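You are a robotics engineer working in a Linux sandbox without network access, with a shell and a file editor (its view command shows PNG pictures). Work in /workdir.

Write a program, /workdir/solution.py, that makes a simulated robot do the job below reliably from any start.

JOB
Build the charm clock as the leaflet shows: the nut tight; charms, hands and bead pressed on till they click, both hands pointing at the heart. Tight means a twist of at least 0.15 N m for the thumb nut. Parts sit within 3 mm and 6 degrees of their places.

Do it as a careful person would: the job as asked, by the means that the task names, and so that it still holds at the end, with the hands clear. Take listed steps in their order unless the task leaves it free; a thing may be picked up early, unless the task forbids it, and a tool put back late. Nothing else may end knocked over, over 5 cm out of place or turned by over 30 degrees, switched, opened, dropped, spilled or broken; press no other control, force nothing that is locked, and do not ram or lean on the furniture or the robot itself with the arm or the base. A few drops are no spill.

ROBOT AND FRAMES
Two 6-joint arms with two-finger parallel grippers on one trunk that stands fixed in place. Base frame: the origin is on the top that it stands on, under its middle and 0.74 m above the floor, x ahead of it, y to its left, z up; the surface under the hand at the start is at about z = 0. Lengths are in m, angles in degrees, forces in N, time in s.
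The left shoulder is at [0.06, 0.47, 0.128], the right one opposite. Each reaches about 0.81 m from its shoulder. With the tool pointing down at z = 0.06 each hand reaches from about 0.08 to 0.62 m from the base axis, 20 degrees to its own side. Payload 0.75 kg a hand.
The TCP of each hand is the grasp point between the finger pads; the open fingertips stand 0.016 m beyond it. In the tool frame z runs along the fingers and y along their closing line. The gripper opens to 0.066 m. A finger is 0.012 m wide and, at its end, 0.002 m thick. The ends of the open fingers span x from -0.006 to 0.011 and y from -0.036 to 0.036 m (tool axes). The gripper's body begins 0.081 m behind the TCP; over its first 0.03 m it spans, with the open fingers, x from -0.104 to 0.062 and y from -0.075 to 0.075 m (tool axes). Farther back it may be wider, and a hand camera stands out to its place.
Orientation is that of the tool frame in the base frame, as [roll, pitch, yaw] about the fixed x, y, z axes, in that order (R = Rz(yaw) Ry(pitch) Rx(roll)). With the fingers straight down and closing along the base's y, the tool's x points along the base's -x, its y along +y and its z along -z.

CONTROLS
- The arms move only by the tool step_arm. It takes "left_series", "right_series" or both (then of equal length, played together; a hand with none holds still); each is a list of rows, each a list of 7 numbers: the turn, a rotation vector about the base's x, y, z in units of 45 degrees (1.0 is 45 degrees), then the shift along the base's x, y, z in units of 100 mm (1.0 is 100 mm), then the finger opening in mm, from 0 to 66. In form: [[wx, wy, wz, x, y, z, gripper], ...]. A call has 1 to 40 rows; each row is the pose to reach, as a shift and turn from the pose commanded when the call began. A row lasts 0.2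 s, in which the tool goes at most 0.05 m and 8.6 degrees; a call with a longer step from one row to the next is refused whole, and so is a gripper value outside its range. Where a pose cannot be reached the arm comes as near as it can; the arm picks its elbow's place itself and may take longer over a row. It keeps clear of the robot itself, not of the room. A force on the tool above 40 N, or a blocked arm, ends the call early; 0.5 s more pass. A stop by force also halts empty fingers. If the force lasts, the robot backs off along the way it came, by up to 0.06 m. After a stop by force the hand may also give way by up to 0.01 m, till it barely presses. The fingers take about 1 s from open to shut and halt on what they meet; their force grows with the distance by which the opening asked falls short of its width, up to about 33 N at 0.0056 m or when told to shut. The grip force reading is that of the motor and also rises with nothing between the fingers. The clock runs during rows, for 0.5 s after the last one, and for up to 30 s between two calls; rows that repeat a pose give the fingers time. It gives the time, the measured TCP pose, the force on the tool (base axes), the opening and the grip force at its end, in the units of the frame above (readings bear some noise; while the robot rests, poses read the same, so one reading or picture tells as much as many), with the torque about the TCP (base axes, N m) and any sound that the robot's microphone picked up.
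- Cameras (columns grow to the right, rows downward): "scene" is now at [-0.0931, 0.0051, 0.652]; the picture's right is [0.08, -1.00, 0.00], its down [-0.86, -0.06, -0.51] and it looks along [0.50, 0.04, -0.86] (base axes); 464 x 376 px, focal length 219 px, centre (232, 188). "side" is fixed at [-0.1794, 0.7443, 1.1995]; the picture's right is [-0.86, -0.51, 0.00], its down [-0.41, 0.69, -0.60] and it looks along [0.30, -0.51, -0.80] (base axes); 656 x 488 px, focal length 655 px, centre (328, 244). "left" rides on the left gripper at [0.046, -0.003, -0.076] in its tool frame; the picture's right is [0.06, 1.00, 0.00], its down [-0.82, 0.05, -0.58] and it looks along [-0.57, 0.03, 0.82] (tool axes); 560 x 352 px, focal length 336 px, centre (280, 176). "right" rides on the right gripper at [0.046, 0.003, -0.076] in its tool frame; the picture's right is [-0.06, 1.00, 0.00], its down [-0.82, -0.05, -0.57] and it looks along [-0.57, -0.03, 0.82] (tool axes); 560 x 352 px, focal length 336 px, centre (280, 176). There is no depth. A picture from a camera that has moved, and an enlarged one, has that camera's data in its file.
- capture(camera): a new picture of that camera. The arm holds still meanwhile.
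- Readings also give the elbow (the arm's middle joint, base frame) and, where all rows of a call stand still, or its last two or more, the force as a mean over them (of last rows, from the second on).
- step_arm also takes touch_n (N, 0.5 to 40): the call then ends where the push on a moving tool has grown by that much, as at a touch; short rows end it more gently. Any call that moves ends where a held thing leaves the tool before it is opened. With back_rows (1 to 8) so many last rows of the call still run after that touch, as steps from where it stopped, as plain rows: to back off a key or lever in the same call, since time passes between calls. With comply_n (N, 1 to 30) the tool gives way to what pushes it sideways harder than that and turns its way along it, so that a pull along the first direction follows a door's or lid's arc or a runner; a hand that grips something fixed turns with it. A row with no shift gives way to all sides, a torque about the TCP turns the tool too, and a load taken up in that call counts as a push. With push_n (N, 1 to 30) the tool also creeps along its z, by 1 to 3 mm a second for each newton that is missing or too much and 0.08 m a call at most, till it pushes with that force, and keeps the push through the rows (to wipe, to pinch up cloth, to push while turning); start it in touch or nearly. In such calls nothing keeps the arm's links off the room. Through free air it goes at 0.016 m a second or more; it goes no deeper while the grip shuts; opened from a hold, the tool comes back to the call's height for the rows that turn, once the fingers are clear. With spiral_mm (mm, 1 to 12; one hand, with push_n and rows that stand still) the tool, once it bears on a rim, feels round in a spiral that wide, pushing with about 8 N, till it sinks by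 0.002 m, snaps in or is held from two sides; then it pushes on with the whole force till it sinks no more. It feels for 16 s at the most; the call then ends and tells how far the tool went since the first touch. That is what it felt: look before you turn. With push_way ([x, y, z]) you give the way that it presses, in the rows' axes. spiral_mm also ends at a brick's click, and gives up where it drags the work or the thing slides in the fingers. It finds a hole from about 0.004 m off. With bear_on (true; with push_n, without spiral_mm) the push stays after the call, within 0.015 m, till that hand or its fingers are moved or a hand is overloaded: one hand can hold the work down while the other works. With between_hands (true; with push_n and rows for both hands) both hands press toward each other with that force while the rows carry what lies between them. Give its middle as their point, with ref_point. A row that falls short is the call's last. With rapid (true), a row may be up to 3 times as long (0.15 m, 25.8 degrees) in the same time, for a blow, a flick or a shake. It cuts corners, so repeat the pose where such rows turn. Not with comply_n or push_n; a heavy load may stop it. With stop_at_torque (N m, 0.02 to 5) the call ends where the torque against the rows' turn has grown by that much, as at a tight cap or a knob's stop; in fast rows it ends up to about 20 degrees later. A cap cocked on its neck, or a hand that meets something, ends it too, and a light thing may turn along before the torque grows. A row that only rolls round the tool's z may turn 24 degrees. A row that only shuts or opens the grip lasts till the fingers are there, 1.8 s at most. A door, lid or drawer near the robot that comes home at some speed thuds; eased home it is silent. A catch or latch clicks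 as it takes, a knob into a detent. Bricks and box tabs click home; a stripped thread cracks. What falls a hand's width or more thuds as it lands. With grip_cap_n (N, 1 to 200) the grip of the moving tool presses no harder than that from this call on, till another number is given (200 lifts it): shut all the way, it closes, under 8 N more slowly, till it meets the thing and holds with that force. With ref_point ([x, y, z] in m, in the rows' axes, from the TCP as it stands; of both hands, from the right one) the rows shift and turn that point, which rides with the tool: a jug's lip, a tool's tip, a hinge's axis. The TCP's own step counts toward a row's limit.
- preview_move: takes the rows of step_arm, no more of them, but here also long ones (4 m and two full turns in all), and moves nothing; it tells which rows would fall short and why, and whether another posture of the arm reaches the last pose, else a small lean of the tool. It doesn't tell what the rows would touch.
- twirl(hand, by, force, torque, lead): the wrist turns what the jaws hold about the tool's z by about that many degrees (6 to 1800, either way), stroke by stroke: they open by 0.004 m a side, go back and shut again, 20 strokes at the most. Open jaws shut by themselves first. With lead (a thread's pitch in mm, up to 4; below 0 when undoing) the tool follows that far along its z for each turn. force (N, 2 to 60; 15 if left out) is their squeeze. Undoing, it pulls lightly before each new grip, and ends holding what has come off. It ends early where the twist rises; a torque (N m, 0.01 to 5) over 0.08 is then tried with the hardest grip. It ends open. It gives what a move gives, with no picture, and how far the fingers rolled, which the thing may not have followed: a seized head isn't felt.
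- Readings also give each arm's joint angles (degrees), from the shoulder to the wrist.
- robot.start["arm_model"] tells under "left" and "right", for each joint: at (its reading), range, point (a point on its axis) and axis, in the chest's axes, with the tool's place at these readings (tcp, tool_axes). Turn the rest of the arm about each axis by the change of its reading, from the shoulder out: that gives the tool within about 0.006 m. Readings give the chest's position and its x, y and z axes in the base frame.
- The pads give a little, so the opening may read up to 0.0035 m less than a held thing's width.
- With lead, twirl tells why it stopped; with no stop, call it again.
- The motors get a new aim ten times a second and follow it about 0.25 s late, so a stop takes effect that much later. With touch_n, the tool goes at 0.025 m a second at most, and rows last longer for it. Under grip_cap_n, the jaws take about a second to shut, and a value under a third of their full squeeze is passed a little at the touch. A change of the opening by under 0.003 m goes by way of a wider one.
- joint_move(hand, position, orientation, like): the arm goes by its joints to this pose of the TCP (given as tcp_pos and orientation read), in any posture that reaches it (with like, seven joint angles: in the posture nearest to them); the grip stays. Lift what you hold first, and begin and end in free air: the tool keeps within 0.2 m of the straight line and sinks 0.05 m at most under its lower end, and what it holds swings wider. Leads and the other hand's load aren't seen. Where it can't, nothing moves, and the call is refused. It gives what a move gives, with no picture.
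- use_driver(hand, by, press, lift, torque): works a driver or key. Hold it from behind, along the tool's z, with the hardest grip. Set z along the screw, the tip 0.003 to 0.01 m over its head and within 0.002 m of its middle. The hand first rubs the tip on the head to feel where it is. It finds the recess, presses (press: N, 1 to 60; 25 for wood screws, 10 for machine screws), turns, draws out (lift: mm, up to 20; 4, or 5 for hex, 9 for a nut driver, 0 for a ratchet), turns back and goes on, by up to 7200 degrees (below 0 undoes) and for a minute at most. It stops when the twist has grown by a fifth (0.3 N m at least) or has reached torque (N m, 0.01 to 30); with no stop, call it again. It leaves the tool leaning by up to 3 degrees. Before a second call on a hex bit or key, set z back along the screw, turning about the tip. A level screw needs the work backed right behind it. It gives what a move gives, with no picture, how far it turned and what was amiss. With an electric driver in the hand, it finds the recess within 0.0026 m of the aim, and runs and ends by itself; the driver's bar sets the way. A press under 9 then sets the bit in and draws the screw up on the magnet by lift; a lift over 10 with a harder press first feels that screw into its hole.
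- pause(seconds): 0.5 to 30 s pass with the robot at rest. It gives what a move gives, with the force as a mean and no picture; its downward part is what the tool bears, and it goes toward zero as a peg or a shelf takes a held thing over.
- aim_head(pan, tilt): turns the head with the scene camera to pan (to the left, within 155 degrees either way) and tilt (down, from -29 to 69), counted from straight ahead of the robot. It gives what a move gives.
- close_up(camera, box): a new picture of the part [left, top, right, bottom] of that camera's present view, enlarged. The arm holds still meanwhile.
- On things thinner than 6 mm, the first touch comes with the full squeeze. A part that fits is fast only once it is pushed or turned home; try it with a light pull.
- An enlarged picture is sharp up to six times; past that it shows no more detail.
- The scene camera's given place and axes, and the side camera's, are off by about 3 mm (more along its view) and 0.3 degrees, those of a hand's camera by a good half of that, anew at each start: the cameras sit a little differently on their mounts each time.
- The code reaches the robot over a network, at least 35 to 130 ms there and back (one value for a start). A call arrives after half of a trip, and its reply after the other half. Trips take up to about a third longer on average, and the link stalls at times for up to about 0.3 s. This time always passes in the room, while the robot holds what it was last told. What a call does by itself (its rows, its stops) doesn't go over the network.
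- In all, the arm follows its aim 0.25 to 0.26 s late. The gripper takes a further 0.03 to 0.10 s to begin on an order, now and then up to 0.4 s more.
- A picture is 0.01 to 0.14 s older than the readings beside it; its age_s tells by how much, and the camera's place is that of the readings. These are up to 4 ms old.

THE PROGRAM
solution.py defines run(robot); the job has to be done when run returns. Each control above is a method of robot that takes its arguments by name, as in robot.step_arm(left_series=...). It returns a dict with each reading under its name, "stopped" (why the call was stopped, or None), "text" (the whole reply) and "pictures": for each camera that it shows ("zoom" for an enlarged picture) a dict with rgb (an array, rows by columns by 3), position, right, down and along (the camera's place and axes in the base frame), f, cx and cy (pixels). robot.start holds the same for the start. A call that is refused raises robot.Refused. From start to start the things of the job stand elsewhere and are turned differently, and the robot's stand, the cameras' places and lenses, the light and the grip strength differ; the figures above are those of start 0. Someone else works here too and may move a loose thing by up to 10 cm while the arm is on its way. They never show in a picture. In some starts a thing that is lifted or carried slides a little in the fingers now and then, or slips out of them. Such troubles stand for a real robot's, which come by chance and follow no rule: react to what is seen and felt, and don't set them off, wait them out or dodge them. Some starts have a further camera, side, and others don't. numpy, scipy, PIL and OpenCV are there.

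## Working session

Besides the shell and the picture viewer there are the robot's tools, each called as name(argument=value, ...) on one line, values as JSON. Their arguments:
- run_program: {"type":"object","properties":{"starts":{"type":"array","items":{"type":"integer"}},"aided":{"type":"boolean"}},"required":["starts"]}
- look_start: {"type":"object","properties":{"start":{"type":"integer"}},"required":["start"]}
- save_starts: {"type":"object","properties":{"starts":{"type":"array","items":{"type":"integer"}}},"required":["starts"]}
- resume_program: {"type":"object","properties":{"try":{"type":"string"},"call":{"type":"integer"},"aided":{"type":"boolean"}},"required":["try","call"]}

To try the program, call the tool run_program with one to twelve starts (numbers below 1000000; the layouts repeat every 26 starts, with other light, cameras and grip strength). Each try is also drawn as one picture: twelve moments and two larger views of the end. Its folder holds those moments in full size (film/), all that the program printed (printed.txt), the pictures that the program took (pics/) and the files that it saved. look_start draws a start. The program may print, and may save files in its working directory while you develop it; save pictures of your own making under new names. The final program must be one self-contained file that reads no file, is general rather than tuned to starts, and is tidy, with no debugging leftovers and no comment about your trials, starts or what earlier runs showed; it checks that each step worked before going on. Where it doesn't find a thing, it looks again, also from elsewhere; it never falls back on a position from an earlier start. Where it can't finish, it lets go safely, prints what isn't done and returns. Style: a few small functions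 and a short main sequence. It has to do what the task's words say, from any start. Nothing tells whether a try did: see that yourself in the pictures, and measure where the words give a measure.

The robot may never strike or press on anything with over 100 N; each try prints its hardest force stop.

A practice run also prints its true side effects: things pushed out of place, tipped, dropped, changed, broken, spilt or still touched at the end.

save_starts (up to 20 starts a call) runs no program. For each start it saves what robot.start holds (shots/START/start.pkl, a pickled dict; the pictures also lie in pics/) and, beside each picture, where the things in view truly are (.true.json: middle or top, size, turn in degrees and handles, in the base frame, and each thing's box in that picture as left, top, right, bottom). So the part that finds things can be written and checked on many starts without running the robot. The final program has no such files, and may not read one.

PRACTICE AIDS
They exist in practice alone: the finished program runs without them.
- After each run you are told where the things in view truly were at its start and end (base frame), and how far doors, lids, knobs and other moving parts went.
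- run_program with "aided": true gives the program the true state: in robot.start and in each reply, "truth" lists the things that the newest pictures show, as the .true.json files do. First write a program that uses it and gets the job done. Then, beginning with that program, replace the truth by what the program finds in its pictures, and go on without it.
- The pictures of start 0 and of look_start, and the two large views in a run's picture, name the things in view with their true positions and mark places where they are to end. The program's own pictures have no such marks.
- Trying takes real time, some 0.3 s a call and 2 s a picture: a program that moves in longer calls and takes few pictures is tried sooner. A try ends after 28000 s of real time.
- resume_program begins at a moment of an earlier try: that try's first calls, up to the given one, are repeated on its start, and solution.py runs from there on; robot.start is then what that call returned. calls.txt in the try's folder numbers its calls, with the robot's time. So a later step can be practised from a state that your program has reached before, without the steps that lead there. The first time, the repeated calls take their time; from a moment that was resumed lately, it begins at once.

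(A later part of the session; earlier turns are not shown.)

```bash
cd /workdir && wc -l src/*.py && cat src/a_geometry.py src/b_models.py src/c_vision.py
```

```text
   85 src/a_geometry.py
  110 src/b_models.py
  189 src/c_vision.py
  141 src/d_finding.py
  216 src/e_robot.py
  118 src/f_planning.py
  176 src/g_bench.py
  326 src/h_steps.py
  109 src/i_main.py
 1470 total
"""Builds the charm clock: dial, thumb nut, twelve charms, two hands and the bead.

The head camera finds the parts roughly. The hand cameras then fit 3D models to
the outlines of the part and of the clock, and the arm corrects until they agree.
Lengths are in m and angles in degrees; poses are 4 x 4 matrices in the base frame.
"""
import collections
import contextlib
import functools
from dataclasses import dataclass, replace

import cv2
import numpy as np
from scipy.spatial.transform import Rotation

MM = 0.001


class Trouble(Exception):
    """A step did not work."""


# ---------------------------------------------------------------- poses

def pose(rotation=np.eye(3), position=(0, 0, 0)):
    T = np.eye(4)
    T[:3, :3], T[:3, 3] = rotation, position
    return T


def turn(degrees):
    return Rotation.from_rotvec(degrees, degrees=True).as_matrix()


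def turn_of(R):
    return Rotation.from_matrix(R).as_rotvec(degrees=True)


def level(x, y, z=0.0, yaw=0.0):
    return pose(turn([0, 0, yaw]), (x, y, z))


def nudged(T, shift=(0, 0, 0), degrees=(0, 0, 0)):
    """T shifted, and turned about its own origin, in the base axes."""
    return pose(turn(degrees) @ T[:3, :3], T[:3, 3] + shift)


def gap(goal, T):
    """The shift and turn that take T to goal."""
    return goal[:3, 3] - T[:3, 3], turn_of(goal[:3, :3] @ T[:3, :3].T)


def carry(T, points):
    return np.asarray(points) @ T[:3, :3].T + T[:3, 3]


def wrap(angle, period=360.0):
    return (angle + period / 2) % period - period / 2


def bearing(vector):
    return np.degrees(np.arctan2(vector[1], vector[0]))


def polar(radius, angle):
    return np.stack([radius * np.cos(np.radians(angle)), radius * np.sin(np.radians(angle))], -1)


def yaw_of(T):
    return bearing(T[:2, 0])


def tilt_of(T):
    return np.degrees(np.arccos(np.clip(T[2, 2], -1, 1)))


def righting(T):
    """The smallest turn that sets T's z axis upright."""
    axis = np.cross(T[:3, 2], [0, 0, 1])
    return axis / max(norm(axis), 1e-9) * tilt_of(T)


inv, norm = np.linalg.inv, np.linalg.norm


# ---------------------------------------------------------------- shapes of the parts

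class Solid:
    """A body spanned by rings of points, anticlockwise and from the bottom up."""

    def __init__(self, colour, rings, convex=True, spacing=1.0):
        self.colour, self.rings, self.convex = colour, rings, convex
        self.middle = rings.mean((0, 1))
        ahead = np.roll(rings, -1, 1)
        sides = np.cross(ahead[:-1] - rings[1:], ahead[1:] - rings[:-1])
        lid = np.cross(rings[:1], ahead[:1]).sum(1, keepdims=True) + 0 * rings[:1]
        faces = np.concatenate([-lid, sides, lid])
        faces /= norm(faces, axis=-1, keepdims=True)
        start, end, one, other = (np.concatenate(pair).reshape(-1, 3) for pair in (
            (rings, rings[:-1]), (ahead, rings[1:]), (faces[:-1], faces[1:-1]), (faces[1:], np.roll(faces[1:-1], 1, 1))))
        counts = np.maximum(1, np.round(norm(end - start, axis=1) / (spacing * MM))).astype(int)
        edge = np.repeat(np.arange(len(counts)), counts)
        share = np.concatenate([(np.arange(n) + 0.5) / n for n in counts])[:, None]
        self.points = start[edge] + (end - start)[edge] * share
        self.along = ((end - start) / norm(end - start, axis=1, keepdims=True))[edge]
        self.faces = one[edge], other[edge]

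    def rim(self, eye):
        """The points where the surface turns away from the eye, with their tangents and normals."""
        one, other = self.faces
        sight = eye - self.points
        keep = np.sum(one * sight, 1) * np.sum(other * sight, 1) < 0
        return self.points[keep], self.along[keep], (one + other)[keep]

    def at(self, T):
        return Solid(self.colour, carry(T, self.rings), self.convex)


def prism(colour, shape, levels, convex=True, spacing=1.0):
    """A flat shape (mm) drawn upward through levels of (height in mm, scale)."""
    return Solid(colour, np.array([np.c_[shape * s, np.full(len(shape), z)] for z, s in levels]) * MM, convex, spacing)


def disc(radius, sides=32):
    return polar(radius, np.arange(sides) * 360 / sides)


def box(x0, x1, y0, y1):
    return np.array([[x0, y0], [x1, y0], [x1, y1], [x0, y1]], float)


def mirrored(half):
    """The shape whose upper half, from the +x axis round to the -x axis, is given."""
    half = np.array(half, float)
    return np.vstack([half, half[-2:0:-1] * [1, -1]])


def five_fold(angles, radii):
    """The shape with these radii from a tip (0 degrees) to the next valley (36 degrees), one tip toward three o'clock."""
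    angles, radii = np.r_[angles, 72 - np.array(angles[-2:0:-1])], np.r_[radii, radii[-2:0:-1]]
    return np.vstack([polar(radii, angles + 72 * k - 90) for k in range(5)])


def clock_hand(colour, length, root, tip):
    blade = np.vstack([[5, -root], [length - tip, 0] + polar(tip, np.arange(-90, 91, 30)), [5, root]])
    return [prism(colour, blade, [(0, 1), (2.3, 1)]), prism(colour, disc(8), [(0.3, 1), (9, 1)])]


def fingers(width):
    """The two finger wedges in the tool frame."""
    half = width / 2 / MM
    return [Solid("black", MM * np.array([
        np.c_[box(back, front, *sorted([side * (half + inner), side * (half + outer)])), np.full(4, z)]
        for back, front, inner, outer, z in ((-22.4, 20.4, 5.6, 27.1, -44), (-1.7, 8.3, 0, 1.7, 15.6))]))
        for side in (1, -1)]


def knuckles(width):
    """The roots of the fingers, which fill the lower corners of a hand camera's view."""
    return [prism("", box(-25, 25, *sorted([side * (width / 2 / MM + 14), side * 90])), [(-50, 1), (-42, 1)], spacing=50)
            for side in (1, -1)]


def hour_place(hour, z):
    return level(*polar(74 * MM, -30 * hour), z)


# Each model has its origin at the bottom of its hole or axis, and its x toward twelve o'clock.
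DOMED = [(0, 1), (8.8, 1), (10.1, 0.95), (12, 0.6)]
FLOWER = five_fold([0, 10, 20, 30, 36], [14.7, 14.35, 13.13, 10.88, 8.1])
STAR = five_fold([0, 12, 24, 36], [14.8, 11.1, 8.7, 8.0])
HEART = mirrored([[6.8, 0], [9.4, 2.1], [10.8, 4.4], [11.2, 6.6], [10.7, 9], [9.3, 11.1], [7.2, 12.5], [4.7, 13.1],
                  [2.1, 12.5], [-0.7, 10.8], [-5, 6.1], [-9.2, 1.6], [-11.3, 0]])
PIN = prism("brass", disc(2.93, 12), [(0, 1), (5, 1), (5.8, 0.73)], spacing=0.7)
PEGS = [PIN.at(hour_place(hour, 6 * MM)) for hour in range(12)]
SHELL = prism("teal", disc(99.85, 96), [(0.4, 1), (23.6, 1)], spacing=3)
SPINDLE = [prism("", disc(r, 12), [(low, 1), (high, 1)]) for r, low, high in ((4, 24, 49), (3, 49, 58), (2, 58, 74))]
MOVEMENT = prism("black", polar(37.9, np.add.outer([45, 135, 225, 315], [-2, 2]).ravel()), [(6.4, 1), (21.6, 1)], spacing=2)
NOTCH_PIN = prism("brass", disc(3.4, 12) + [95.1, 0], [(24, 1), (32, 1)], spacing=0.4)
LEAN = np.tan(np.radians(30))
LEAFLET = Solid("", np.array([np.c_[box(z * LEAN, z * LEAN + 0.004, -0.215, 0.215), np.full(4, z)] for z in (0, 0.27)]), spacing=50)
MODELS = {
    "case": [SHELL, MOVEMENT, NOTCH_PIN, *SPINDLE],
    "dial": [prism("white", disc(100, 96), [(0, 1), (6, 1)], spacing=3), prism("", disc(18), [(6, 1), (16, 1)]), *PEGS],
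    "nut": [prism("brass", disc(11.6), [(0, 1), (8, 1), (9, 0.94)])],
    "heart": [prism("red", HEART, DOMED, convex=False, spacing=0.8)],
    "star": [prism("yellow", STAR, DOMED, convex=False, spacing=0.8)],
    "blue flower": [prism("blue", FLOWER, DOMED, convex=False, spacing=0.8)],
    "pink flower": [prism("pink", FLOWER, DOMED, convex=False, spacing=0.8)],
    "hour hand": clock_hand("black", 46, 2.7, 5.5),
    "minute hand": clock_hand("orange", 70, 3.0, 3.9),
    "bead": [prism("green", disc(8), [(0, 1), (9.4, 1), (12, 0.8)], spacing=0.7)],
}


# ---------------------------------------------------------------- fitting models to pictures

# How much a pixel looks like each colour, from its shares of red, green and blue
# and its brightness. Each rises by about 1 from the surroundings to the thing.
LIKENESS = {
    "blue": lambda r, g, b, v: (b - np.maximum(r, g)) / 0.14,
    "pink": lambda r, g, b, v: np.minimum(r - g, 2.5 * (b - g)) / 0.14,
    "red": lambda r, g, b, v: (r - np.maximum(g, b)) / 0.22,
    "yellow": lambda r, g, b, v: np.minimum(2 * g - r - b, r - b) / 0.16,
    "brass": lambda r, g, b, v: (np.minimum(r, g) - b) / 0.13,
    "orange": lambda r, g, b, v: (r - g) / 0.12,
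    "green": lambda r, g, b, v: (g - np.maximum(r, b)) / 0.16,
    "teal": lambda r, g, b, v: (np.minimum(g, b) - r) / 0.14,
    "black": lambda r, g, b, v: -np.log(r * v + 0.05) / 0.6 - np.maximum(r - b, 0) / 0.3,
    "white": lambda r, g, b, v: np.log(np.minimum(np.minimum(r, g), b) * v + 0.05) / 0.3,
}


def likeness(rgb, colour):
    total = rgb.sum(-1) + 0.08
    return LIKENESS[colour](*np.moveaxis(rgb + 0.08 / 3, -1, 0) / total, total)


class View:
    """A picture and the pose of the camera that took it."""

    def __init__(self, picture, correction=np.eye(4), blockers=()):
        axes = np.stack([picture[k] for k in ("right", "down", "along")], 1)
        self.pose = correction @ pose(Rotation.from_matrix(axes).as_matrix(), picture["position"])
        self.rgb = cv2.GaussianBlur(picture["rgb"].astype(np.float32) / 255, (0, 0), 0.7)
        self.f, self.centre = picture["f"], np.array([picture["cx"], picture["cy"]]) - 0.5
        self.size = np.array(self.rgb.shape[1::-1])
        self.blockers = list(blockers)
        self.maps, self.mask = {}, None

    def local(self, points):
        return (np.asarray(points) - self.pose[:3, 3]) @ self.pose[:3, :3]

    def project(self, points):
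        p = self.local(points)
        return self.centre + self.f * p[..., :2] / np.maximum(p[..., 2:], 0.005)

    def on_level(self, pixels, z):
        rays = (pixels - self.centre) / self.f @ self.pose[:3, :2].T + self.pose[:3, 2]
        return self.pose[:3, 3] + rays * (z - self.pose[2, 3]) / np.minimum(rays[..., 2:], -0.05)

    def shows(self, pixels, margin=0):
        return np.all((pixels >= margin) & (pixels <= self.size - 1 - margin), -1)

    def scale(self, point):
        """Pixels per metre at that point."""
        return self.f / max(self.local(point)[2], 0.03)

    def hidden(self):
        """255 where something stands in the way."""
        if self.mask is None:
            self.mask = np.zeros(self.size[::-1], np.uint8)
            for solid, T in self.blockers:
                paint(self.mask, self, solid, T, 255, grow=3)
        return self.mask

    def likeness(self, colour):
        if colour not in self.maps:
            self.maps[colour] = likeness(self.rgb, colour).astype(np.float32)
        return self.maps[colour]


def sample(image, pixels):
    pixels = pixels.astype(np.float32)
    return cv2.remap(image, pixels[..., 0], pixels[..., 1], cv2.INTER_LINEAR, borderMode=cv2.BORDER_REPLICATE)


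def paint(canvas, view, solid, T, value, grow=0):
    """Draws the solid's image."""
    rings = np.round(np.clip(view.project(carry(T, solid.rings)), -9000, 9000) * 16).astype(np.int32)
    if solid.convex:
        shapes = [cv2.convexHull(rings.reshape(-1, 2))]
    else:
        ahead = np.roll(rings, -1, 1)
        shapes = [*rings, *np.stack([rings[0], ahead[0], ahead[1], rings[1]], 1)]
    for shape in shapes:
        cv2.fillPoly(canvas, [shape], value, cv2.LINE_8, 4)
        if grow:
            cv2.polylines(canvas, [shape], True, value, 2 * grow, cv2.LINE_8, 4)


def outline(view, solids, T):
    """The visible outline: points of the model, their outward normals in the picture, and colours."""
    eye = carry(inv(T), view.pose[:3, 3])
    solids = sorted(solids, key=lambda s: (round(s.rings[0, 0, 2], 4), -norm(s.middle - eye)))
    labels = np.zeros(view.size[::-1], np.uint8)
    for k, solid in enumerate(solids, 1):
        paint(labels, view, solid, T, k)
    labels |= view.hidden()
    colours = np.array([""] + [s.colour for s in solids] + [""] * (255 - len(solids)))
    found = [(np.zeros((0, 3)), np.zeros((0, 2)), colours[:0])]
    for k, solid in enumerate(solids, 1):
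        if not solid.colour:
            continue
        points, along, outward = solid.rim(eye)
        pixels, ahead, out = (view.project(carry(T, points + 1e-4 * d)) for d in (0, along, outward))
        normals = (ahead - pixels)[:, ::-1] * [1, -1]
        normals *= np.sign(np.sum(normals * (out - pixels), 1))[:, None] / (norm(normals, axis=1)[:, None] + 1e-12)
        keep = view.shows(pixels, 5) & (view.local(carry(T, points))[:, 2] > 0.02)
        points, pixels, normals = points[keep], pixels[keep], normals[keep]
        inner, outer = (labels[tuple(np.round(pixels + d * normals).astype(int).T[::-1])] for d in (-1.5, 2.5))
        keep = (colours[inner] == solid.colour) & (outer < k) & (colours[outer] != solid.colour)
        found.append((points[keep], normals[keep], colours[np.full(keep.sum(), k)]))
    return [np.concatenate(column) for column in zip(*found)]


def edge_offsets(view, pixels, normals, colours, reach):
    """How far along each normal the colour's edge lies (pixels), and how clear it is (0 to 1)."""
    step = max(0.5, reach / 16)
    ticks = np.arange(-reach, reach + step / 2, step)
    line = pixels[:, None] + normals[:, None] * ticks[:, None]
    out = normals[:, None]
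    fall = np.zeros(line.shape[:2])
    for colour in set(colours):
        mine, span = colours == colour, max(2.5, 1.5 * step)
        image = view.likeness(colour)
        fall[mine] = sample(image, (line - span * out)[mine]) - sample(image, (line + span * out)[mine])
    clear = np.clip(fall * 1.6, 0, 1) * view.shows(line, 2)
    sharp = norm(sample(view.rgb, line - 1.2 * step * out) - sample(view.rgb, line + 1.2 * step * out), axis=-1)
    score = clear * (sharp + 0.01) * np.exp(-0.5 * (ticks / reach) ** 2)
    best, rows = np.clip(score.argmax(1), 1, len(ticks) - 2), np.arange(len(pixels))
    before, peak, after = (score[rows, best + i] for i in (-1, 0, 1))
    fine = np.clip(0.5 * (after - before) / np.maximum(2 * peak - before - after, 1e-9), -1, 1)
    return ticks[best] + fine * step, clear[rows, best] * (peak >= np.maximum(before, after))


def slide(view, solids, T, reach):
    """Slides the model across the picture to where its outline matches best. Gives the pose and a score."""
    points, normals, colours = outline(view, solids, T)
    if len(points) < 10:
        return T, 0.0
    keep = slice(None, None, 1 + len(points) // 250)
    points, normals, colours = carry(T, points[keep]), normals[keep], colours[keep]
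    scale = view.scale(points.mean(0))
    step = max(1.0, reach * scale / 10)
    ticks = np.arange(-int(reach * scale / step), int(reach * scale / step) + 1) * step
    shifts = np.stack(np.meshgrid(ticks, ticks), -1).reshape(-1, 1, 2)
    score = np.zeros(len(shifts))
    for colour in set(colours):
        mine = colours == colour
        pixels, out = view.project(points[mine]) + shifts, normals[mine] * max(2.0, step)
        fall = sample(view.likeness(colour), pixels - out) - sample(view.likeness(colour), pixels + out)
        score += np.clip(fall, -0.3, 1).sum(1) / len(points)
    best = np.argmax(score * (1 - 0.1 * (norm(shifts[:, 0], axis=1) / (reach * scale)) ** 2))
    return nudged(T, view.pose[:3, :2] @ shifts[best, 0] / scale), score[best]


def fit(views, solids, T, reach, slack, prior=None):
    """Moves the model until its outline lies on the edges in the pictures.

    slack tells how far it may well be from prior: x, y, z and three turns.
    Gives the pose and the share of the outline that found its edge.
    """
    prior = T if prior is None else prior
    stiffness = np.diag(1 / np.square(slack))
    share = 0.0
    for stage in (1, 0.6, 0.35, 0.2, 0.1, 0.1):
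        rows = []
        for view in views:
            points, normals, colours = outline(view, solids, T)
            if len(points) < 5:
                continue
            points = carry(T, points)
            pixels, scale = view.project(points), view.scale(points.mean(0))
            span = max(reach * stage * scale, 0.7 * MM * scale, 3.0)
            offsets, clear = edge_offsets(view, pixels, normals, colours, span)
            moves = [carry(nudged(T, x[:3], x[3:]) @ inv(T), points) for x in np.diag([1e-5] * 3 + [0.01] * 3)]
            slopes = np.sum((view.project(np.array(moves)) - pixels) * normals, -1).T / ([1e-5] * 3 + [0.01] * 3)
            noise = np.hypot(0.5, 0.15 * MM * scale) * np.sqrt(max(1, len(points) / 80))
            rows.append(np.c_[slopes, offsets, clear, np.full((len(points), 2), [max(span / 4, 0.8), noise])])
        if not rows:
            return T, 0.0
        rows = np.vstack(rows)
        slopes, (offsets, clear, spread, noise) = rows[:, :6], rows[:, 6:].T
        x = np.zeros(6)
        for softness in (3, 2, 1, 1, 1):
            weights = clear / (1 + ((offsets - slopes @ x) / (spread * softness)) ** 2) ** 2 / noise ** 2
            x = np.linalg.solve(slopes.T * weights @ slopes + stiffness,
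                                slopes.T * weights @ offsets + stiffness @ np.r_[gap(prior, T)])
        T = nudged(T, x[:3], x[3:])
        share = np.mean((clear > 0.3) & (np.abs(offsets - slopes @ x) < 1.8 * spread))
    return T, share
```

```bash
cd /workdir && cat src/d_finding.py src/e_robot.py
```

```text
# ---------------------------------------------------------------- finding the parts

# For each kind: its colour, radius and height (mm), and the turn after which it looks the same.
LOOKS = {
    "case": ("teal", 100, 24, 360), "dial": ("white", 100, 16, 360), "nut": ("brass", 12, 9, 0),
    "heart": ("red", 12, 12, 360), "star": ("yellow", 11, 12, 72),
    "blue flower": ("blue", 14, 12, 72), "pink flower": ("pink", 14, 12, 72),
    "hour hand": ("black", 8, 9, 360), "minute hand": ("orange", 8, 9, 360), "bead": ("green", 8, 12, 0),
}
HUES = {"red": (-10, 14), "orange": (12, 34), "brass": (30, 60), "yellow": (42, 75),
        "green": (80, 150), "blue": (200, 250), "pink": (-65, -9)}


def contrast(view, colour, inside, outside):
    """How clearly each inner point has more of the colour than its outer one; 0 where that isn't seen."""
    inside, outside = view.project(inside), view.project(outside)
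    image, flat = view.likeness(colour), (-1, inside.shape[-2], 2)
    fall = sample(image, inside.reshape(flat)) - sample(image, outside.reshape(flat))
    return np.tanh(np.maximum(fall.reshape(inside.shape[:-1]), -0.3)) * view.shows(inside) * view.shows(outside)


def round_patches(view, kind, z, most):
    """The places at height z where a patch of that kind's colour and size stands out."""
    colour, radius, height, _ = LOOKS[kind]
    pixels = np.stack(np.meshgrid(*(np.arange(0, n, 3) for n in view.size)), -1)
    middles = view.on_level(pixels, z + height * MM / 2)
    inner, outer = max(0.55 * radius, radius - 14), radius + 4 + 0.4 * min(height, radius)
    score = np.mean([contrast(view, colour, middles + way * inner, middles + way * outer)
                     for way in np.c_[disc(MM, 12), np.zeros(12)]], 0)
    score = cv2.GaussianBlur(score, (0, 0), 1) * (view.hidden()[::3, ::3] == 0)
    score *= np.all(np.abs(middles[..., :2] - [0.3, 0]) < [0.38, 0.7], -1)
    peaks = (score == cv2.dilate(score, np.ones((9, 9)))) & (score > 0.3)
    return [level(x, y, z) for x, y, _ in middles[peaks][np.argsort(-score[peaks])][:most]]


def resemblance(view, kind, T, strict=True):
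    """How well the model at T covers a patch of its own colour, from 0 to 1; if strict, also of its own hue."""
    colour, inside, around = LOOKS[kind][0], *np.zeros((2, *view.size[::-1]), np.uint8)
    for solid in MODELS[kind]:
        paint(inside, view, solid, T, 1)
        paint(around, view, solid, T, 1, grow=int(7 * MM * view.scale(T[:3, 3])) + 1)
    seen = (around > 0) & (view.hidden() == 0)
    values, rgb, inside = view.likeness(colour)[seen], view.rgb[seen], inside[seen] > 0
    if min(inside.sum(), (~inside).sum()) < 20:
        return 0.0
    high, low = np.percentile(values[inside], 65), np.median(values[~inside])
    patch = values > (high + low) / 2
    if high < low + 0.3 or not np.any(patch & inside):
        return 0.0
    hue, strength, _ = cv2.cvtColor(np.median(rgb[patch & inside], 0)[None, None], cv2.COLOR_RGB2HSV)[0, 0]
    first, last = HUES.get(colour, (0, 360))
    if strict and ((hue - first) % 360 > last - first or (strength < 0.15 if colour in HUES else strength > 0.35)):
        return 0.0
    return np.sum(patch & inside) / np.sum(patch | inside)


def identify(view, kind, T, reach=0.005):
    """Tries that kind's model at T, turned every way. Gives the best pose and its score."""
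    solids, period = MODELS[kind], LOOKS[kind][3]
    yaws = np.arange(0, max(period, 1), 18 if period == 72 else 30)
    if "hand" in kind:
        yaws, line = np.arange(0, 360, 2), np.linspace(0.014, 0.042, 8)[:, None] * [1, 0, 0] + [0, 0, 0.002]
        middle, *sides = (np.array([carry(nudged(T, degrees=(0, 0, a)), line + [0, y, 0]) for a in yaws])
                          for y in (0, 0.009, -0.009))
        yaws = [yaws[np.minimum(*(contrast(view, solids[0].colour, middle, s) for s in sides)).sum(1).argmax()]]
    T, _ = max((slide(view, solids, nudged(T, degrees=(0, 0, a)), reach) for a in yaws), key=lambda found: found[1])
    T, share = fit([view], solids, T, 0.002, [0.02, 0.02, 0.004, 1, 1, 20])
    score = np.sqrt(share) * resemblance(view, kind, T)
    if kind == "nut":
        top = carry(T, np.c_[disc(7.5 * MM, 12), np.full(12, 9 * MM)])
        score *= contrast(view, "black", 0.2 * top + 0.8 * top.mean(0), top).mean() > 0.15
    return T, score


def spot(view, kind, z=0.0):
    """The small parts of that kind that lie at height z in the picture, with their scores."""
    found = [identify(view, kind, T) for T in round_patches(view, kind, z, 7)
             if "hand" in kind or resemblance(view, kind, T)]
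    return [(T, score) for T, score in found if score > 0.4]


def find_case(view, T):
    """The case near T, turned by its square movement and its pin."""
    slack = [0.02, 0.02, 0.004, 0.2, 0.2, 5]
    T = fit([view], [SHELL], slide(view, [SHELL], T, 0.02)[0], 0.005, slack)[0]
    T, _ = max((slide(view, [MOVEMENT], nudged(T, degrees=(0, 0, a)), 0.002) for a in range(0, 90, 4)), key=lambda f: f[1])
    T = fit([view], [SHELL, MOVEMENT], T, 0.003, slack)[0]
    pin, *sides = (np.array([np.c_[np.full((4, 2), polar(95 * MM, quarter + a)), np.arange(25, 33, 2) * MM]
                             for quarter in (0, 90, 180, 270)]) for a in (0, 4, -4))
    evidence = sum(contrast(view, "brass", carry(T, pin), carry(T, side)).sum(1) for side in sides)
    return fit([view], MODELS["case"], T @ level(0, 0, 0, 90 * evidence.argmax()), 0.002, slack)


def find_dial(view, T, fitted=()):
    """The dial near T, turned by its pegs, its notch, its figures and the parts fitted to it."""
    plate, marks, slack = MODELS["dial"][:1], [*PEGS, *fitted], [0.02, 0.02, 0.01, 6, 6, 5]
    T = fit([view], plate, slide(view, plate, T, 0.02)[0], 0.012, slack)[0]
    T, _ = max((slide(view, marks, T @ level(0, 0, 0, a), 0.003) for a in range(0, 360 if fitted else 30, 3)), key=lambda f: f[1])
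    T, share = fit([view], [*MODELS["dial"], *fitted], T, 0.004, slack)

    def darkness(hour, x, y):
        points = np.stack(np.meshgrid(np.linspace(*x, 12), np.linspace(*y, 12), 6), -1)[:, :, 0] * MM
        return -sample(view.likeness("white"), view.project(carry(T @ level(0, 0, 0, -30 * hour), points))).mean()

    def evidence(h):
        return (darkness(h, (92, 97), (-3, 3)) - darkness(h, (84, 88), (-3, 3))
                + 3 * darkness(h, (38, 50), (-9, 9)) + sum(darkness(h + k, (38, 50), (-4, 4)) for k in (3, 6, 9)))

    return T @ level(0, 0, 0, 0 if fitted else -30 * max(range(12), key=evidence)), share


def match_clock(view, model, near, reach):
    """The clock within reach of where it was, tried at several turns about the part of it that is in view."""
    marks = [solid for solid in model if solid.middle[2] > 0.026]
    pivot = level(*view.on_level(view.centre, 0.03)[:2])
    starts = [slide(view, model, pivot @ level(0, 0, 0, a) @ inv(pivot) @ near, reach)[0] for a in (0, -5, 5)]
    starts += [slide(view, marks, starts[0] @ level(0, 0, 0, a), 0.004)[0] for a in (0, -5, 5, -10, 10)]
    found = []
    for T in starts:
        T = fit([view], model, T, 0.002 + reach / 6, [0.01, 0.01, 0.005, 100 * reach, 100 * reach, 3])[0]
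        T, share = fit([view], model, T, 0.002, [0.003, 0.003, 0.003, 1, 1, 1.5])
        found.append((T, min(share, 0.25 + fit([view], marks, T, 0.001, [1e-4] * 3 + [0.01] * 3)[1])))
        if found[-1][1] > 0.88:
            break
    return max(found, key=lambda f: f[1] - abs(wrap(yaw_of(f[0]) - yaw_of(near))) / 200)


def find_leaflet(view):
    """The middle of the leaflet's foot, with x toward its back; None if there is none."""
    y, z = np.linspace(-0.2, 0.2, 15), np.linspace(0.01, 0.1, 5)
    inside = np.vstack([np.c_[0 * y + 0.003, y, 0 * y + 0.005], *(np.c_[z * LEAN, 0 * z + s, z] for s in (0.204, -0.204))])
    outside = np.vstack([np.c_[0 * y - 0.008, y, 0 * y], *(np.c_[z * LEAN, 0 * z + s, z] for s in (0.222, -0.222))])
    places = np.stack(np.meshgrid(np.arange(0.3, 0.75, 0.005), np.arange(-0.35, 0.35, 0.01), 0), -1).reshape(-1, 1, 3)
    best = (0.3, None)
    for yaw in np.arange(-30, 31, 2):
        R = turn([0, 0, yaw]).T
        score = contrast(view, "white", places + inside @ R, places + outside @ R).mean(1)
        best = max(best, (score.max(), level(*places[score.argmax(), 0], yaw)), key=lambda found: found[0])
    return best[1]


# ---------------------------------------------------------------- the robot

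UP = np.array([0.0, 0.0, 1.0])


def pointing(heading, tilt=0.0):
    """The tool's axes with the fingers down, leaning out by tilt along heading."""
    return turn([0, 0, heading]) @ turn([0, -tilt, 0]) @ np.diag([-1.0, 1, -1])


def heading_of(T):
    return bearing(T[:2, 1]) - 90


class Link:
    """The robot, its newest readings, and how many parts have been heard to click on and not to pop off."""

    def __init__(self, robot):
        self.robot, self.clicks = robot, 0
        self.note(robot.start)

    def note(self, reply):
        self.now = reply
        self.tcp = {side: pose(Rotation.from_euler("xyz", reply[side + "_orientation"], degrees=True).as_matrix(),
                               reply[side + "_tcp_pos"]) for side in ("left", "right")}

    def call(self, control, **arguments):
        try:
            reply = getattr(self.robot, control)(**arguments)
        except self.robot.Refused as refusal:
            raise Trouble(f"{control} was refused: {refusal}") from None
        if "left_tcp_pos" in reply:
            self.note(reply)
        heard = str(reply.get("heard"))
        self.clicks += heard.count("snap") - heard.count("pop")
        return reply

    def picture(self, camera):
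        return self.call("capture", camera=camera)["pictures"][camera]

    def close_up(self, camera, whole, point, times):
        """An enlarged picture around that point of the whole view."""
        size = np.round(whole.size / times)
        corner = np.round(np.clip(whole.project(point) - size / 2, 0, whole.size - size))
        return self.call("close_up", camera=camera, box=np.r_[corner, corner + size].astype(int).tolist())["pictures"]["zoom"]


class Head:
    def __init__(self, link):
        self.link, self.pan = link, None

    def aim(self, pan=0):
        if pan != self.pan:
            self.link.call("aim_head", pan=pan, tilt=55)
        self.pan, self.whole = pan, View(self.link.picture("scene"))
        return self.whole

    def look(self, point, width, blockers=()):
        """A close view, about width across, of that point."""
        times = np.clip(self.whole.size[0] / (width * self.whole.scale(point)), 1, 6)
        return View(self.link.close_up("scene", self.whole, point, times), blockers=blockers)


class Arm:
    """An arm. Its poses are the readings, corrected by what its camera has shown.

    load is the plan for the part in its fingers; taken and held are that part's first and present pose in the tool frame.
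    """

    def __init__(self, link, side):
        self.link, self.side = link, side
        self.shoulder = np.array([0.06, 0.47 if side == "left" else -0.47, 0.128])
        self.home = pose(pointing(0), (0.33, self.shoulder[1], 0.28))
        self.lean, self.opening = np.zeros(3), 0.066
        self.mount, self.mount_error = None, np.zeros(3)
        self.load, self.taken, self.held, self.mishaps = None, None, None, []

    def distance(self, T):
        return norm(T[:2, 3] - self.shoulder[:2])

    def azimuth(self, T):
        return bearing(T[:3, 3] - 0.2 * T[:3, 2] - self.shoulder)

    def roll(self, T):
        return wrap(heading_of(T) - self.azimuth(T))

    def leaned(self, T, sign=1):
        """The joints' errors mostly turn the tool within the plane of the arm."""
        return nudged(T, degrees=sign * turn([0, 0, self.azimuth(T)]) @ self.lean)

    @property
    def tool(self):
        return self.leaned(self.link.tcp[self.side])

    @property
    def width(self):
        return self.link.now[self.side + "_width"]

    @property
    def push(self):
        return self.link.now[self.side + "_wrist_force"][2]

    @property
    def twist(self):
        return self.link.now[self.side + "_wrist_torque"][2]

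    def way(self, start, goal, step, degrees):
        """Poses from start to goal, on which the wrist stays within its range."""
        spin = self.roll(goal) - self.roll(start) + wrap(self.azimuth(goal) - self.azimuth(start))
        shift, rest = gap(nudged(goal, degrees=-spin * UP), start)
        count = int(max(norm(shift) / step, (abs(spin) + norm(rest)) / degrees)) + 1
        return [nudged(nudged(start, shift * s, rest * s), degrees=spin * s * UP) for s in np.arange(1, count + 1) / count]

    def rows(self, start, path):
        """The path as steps from start. A turn goes on counting beyond 180 degrees."""
        rows, before = [], np.zeros(3)
        for T in path:
            shift, turned = gap(self.leaned(T, -1), self.leaned(start, -1))
            before = min((turned, turned * (1 - 360 / max(norm(turned), 1e-9))), key=lambda v: norm(v - before))
            rows.append([*(before / 45), *(shift * 10), self.opening / MM])
        return {self.side + "_series": rows}

    def move(self, *goals, opening=None, step=0.04, degrees=8, **options):
        """Goes straight from goal to goal. Tells whether it got there without a stop or a click."""
        self.opening = self.opening if opening is None else min(opening, 0.066)
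        start, clicks, path = self.tool, self.link.clicks, []
        for here, goal in zip((start, *goals), goals):
            path += path[-1:] + self.way(here, goal, step, degrees)
        while path:
            count = next((k for k, T in enumerate(path) if k == 40 or norm(gap(T, start)[1]) > 170), len(path))
            if self.link.call("step_arm", **self.rows(start, path[:count]), **options)["stopped"]:
                return False
            start, path = path[count - 1], path[count:]
        return self.link.clicks == clicks

    def rise(self, height):
        self.move(nudged(self.tool, height * UP), step=0.015)

    def unload(self):
        """Takes the push off whatever the hand bears on."""
        for _ in range(5):
            if self.push > 4:
                self.rise((1 + 0.7 * self.push) * MM)

    def settle(self, goal, within=1.0 * MM, above=1.5 * MM, below=2.5 * MM, slant=2.0, tries=3):
        """Goes to goal from above. The joints stick, so it corrects by the readings, and turns no more than it must."""
        for _ in range(3):
            if gap(goal, self.tool)[0][2] > below:
                self.rise(gap(goal, self.tool)[0][2] + 12 * MM)
        for attempt in range(tries):
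            shift, turned = gap(goal, self.tool)
            if attempt and norm(shift[:2]) < within and -shift[2] < above:
                return
            drop = max(-shift[2] if shift[2] > -5 * MM else -0.9 * shift[2] - above / 2, 0)
            turned *= drop > 10 * MM or norm(turned) > slant
            if not self.move(nudged(self.tool, np.r_[shift[:2], -drop], turned), step=0.015) or self.push > 5:
                return

    def twirl(self, degrees, step=20, **options):
        """Rolls the wrist alone, clockwise from above. Tells whether it got there without a stop."""
        count = int(abs(degrees) / step) + 1
        turns = np.outer(np.arange(1, count + 1) * degrees / count / 45, self.link.tcp[self.side][:3, 2])
        rows = [[*turned, 0, 0, 0, self.opening / MM] for turned in turns]
        return not self.link.call("step_arm", **{self.side + "_series": rows}, **options)["stopped"]

    def grip(self, opening):
        self.move(self.tool, opening=opening)

    def feel_in(self):
        """Feels for the hole in a small spiral, and presses home."""
        self.link.call("step_arm", **self.rows(self.tool, [self.tool] * 3), push_n=12, push_way=[0, 0, -1], spiral_mm=3)

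    def release(self):
        """Eases the push without pulling at the part, and opens a little."""
        self.load = None
        if self.push > 6:
            self.rise(0.4 * self.push * MM)
        if not self.opening:
            self.grip(max(self.width, 0.01) + 7 * MM)

    def let_go(self):
        self.release()
        self.rise(0.04)

    def holding_at(self, T, height=0.0):
        """The tool's pose that takes the held part to T, or that far above it."""
        return nudged(T @ inv(self.held), height * UP)

    def can_reach(self, *goals):
        """Asks the robot whether it gets through these poses without meeting itself."""
        path = [T for here, goal in zip((self.tool, *goals), goals) for T in self.way(here, goal, 0.3, 80)]
        return "short" not in self.link.call("preview_move", **self.rows(self.tool, path))["text"]

    def look(self, point=None, times=1):
        """What the hand camera sees; enlarged around a point, if one is given."""
        picture = self.link.close_up(self.side, self.seen, point, times) if times > 1 else self.link.picture(self.side)
        view = View(picture)
        if self.mount is None:
            self.mount = inv(self.link.tcp[self.side]) @ view.pose
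        self.link.tcp[self.side] = view.pose @ inv(self.mount)
        view.pose = self.tool @ nudged(self.mount, self.mount_error)
        view.blockers = [(solid, self.tool) for solid in knuckles(self.width) + fingers(self.width)]
        if times == 1:
            self.seen = view
        return view

    def find_fingers(self):
        """Learns from the outline of the fingers where the camera really sits."""
        view, model = self.look(), fingers(self.width)
        view.blockers = view.blockers[:2]
        T = slide(view, model, self.tool, 0.005)[0]
        T, share = fit([view], model, T, 0.003, [0.004, 0.004, 0.004, 0.05, 0.05, 0.05], self.tool)
        if share > 0.5:
            self.mount_error = self.mount_error - (inv(self.tool) @ T)[:3, 3]
```

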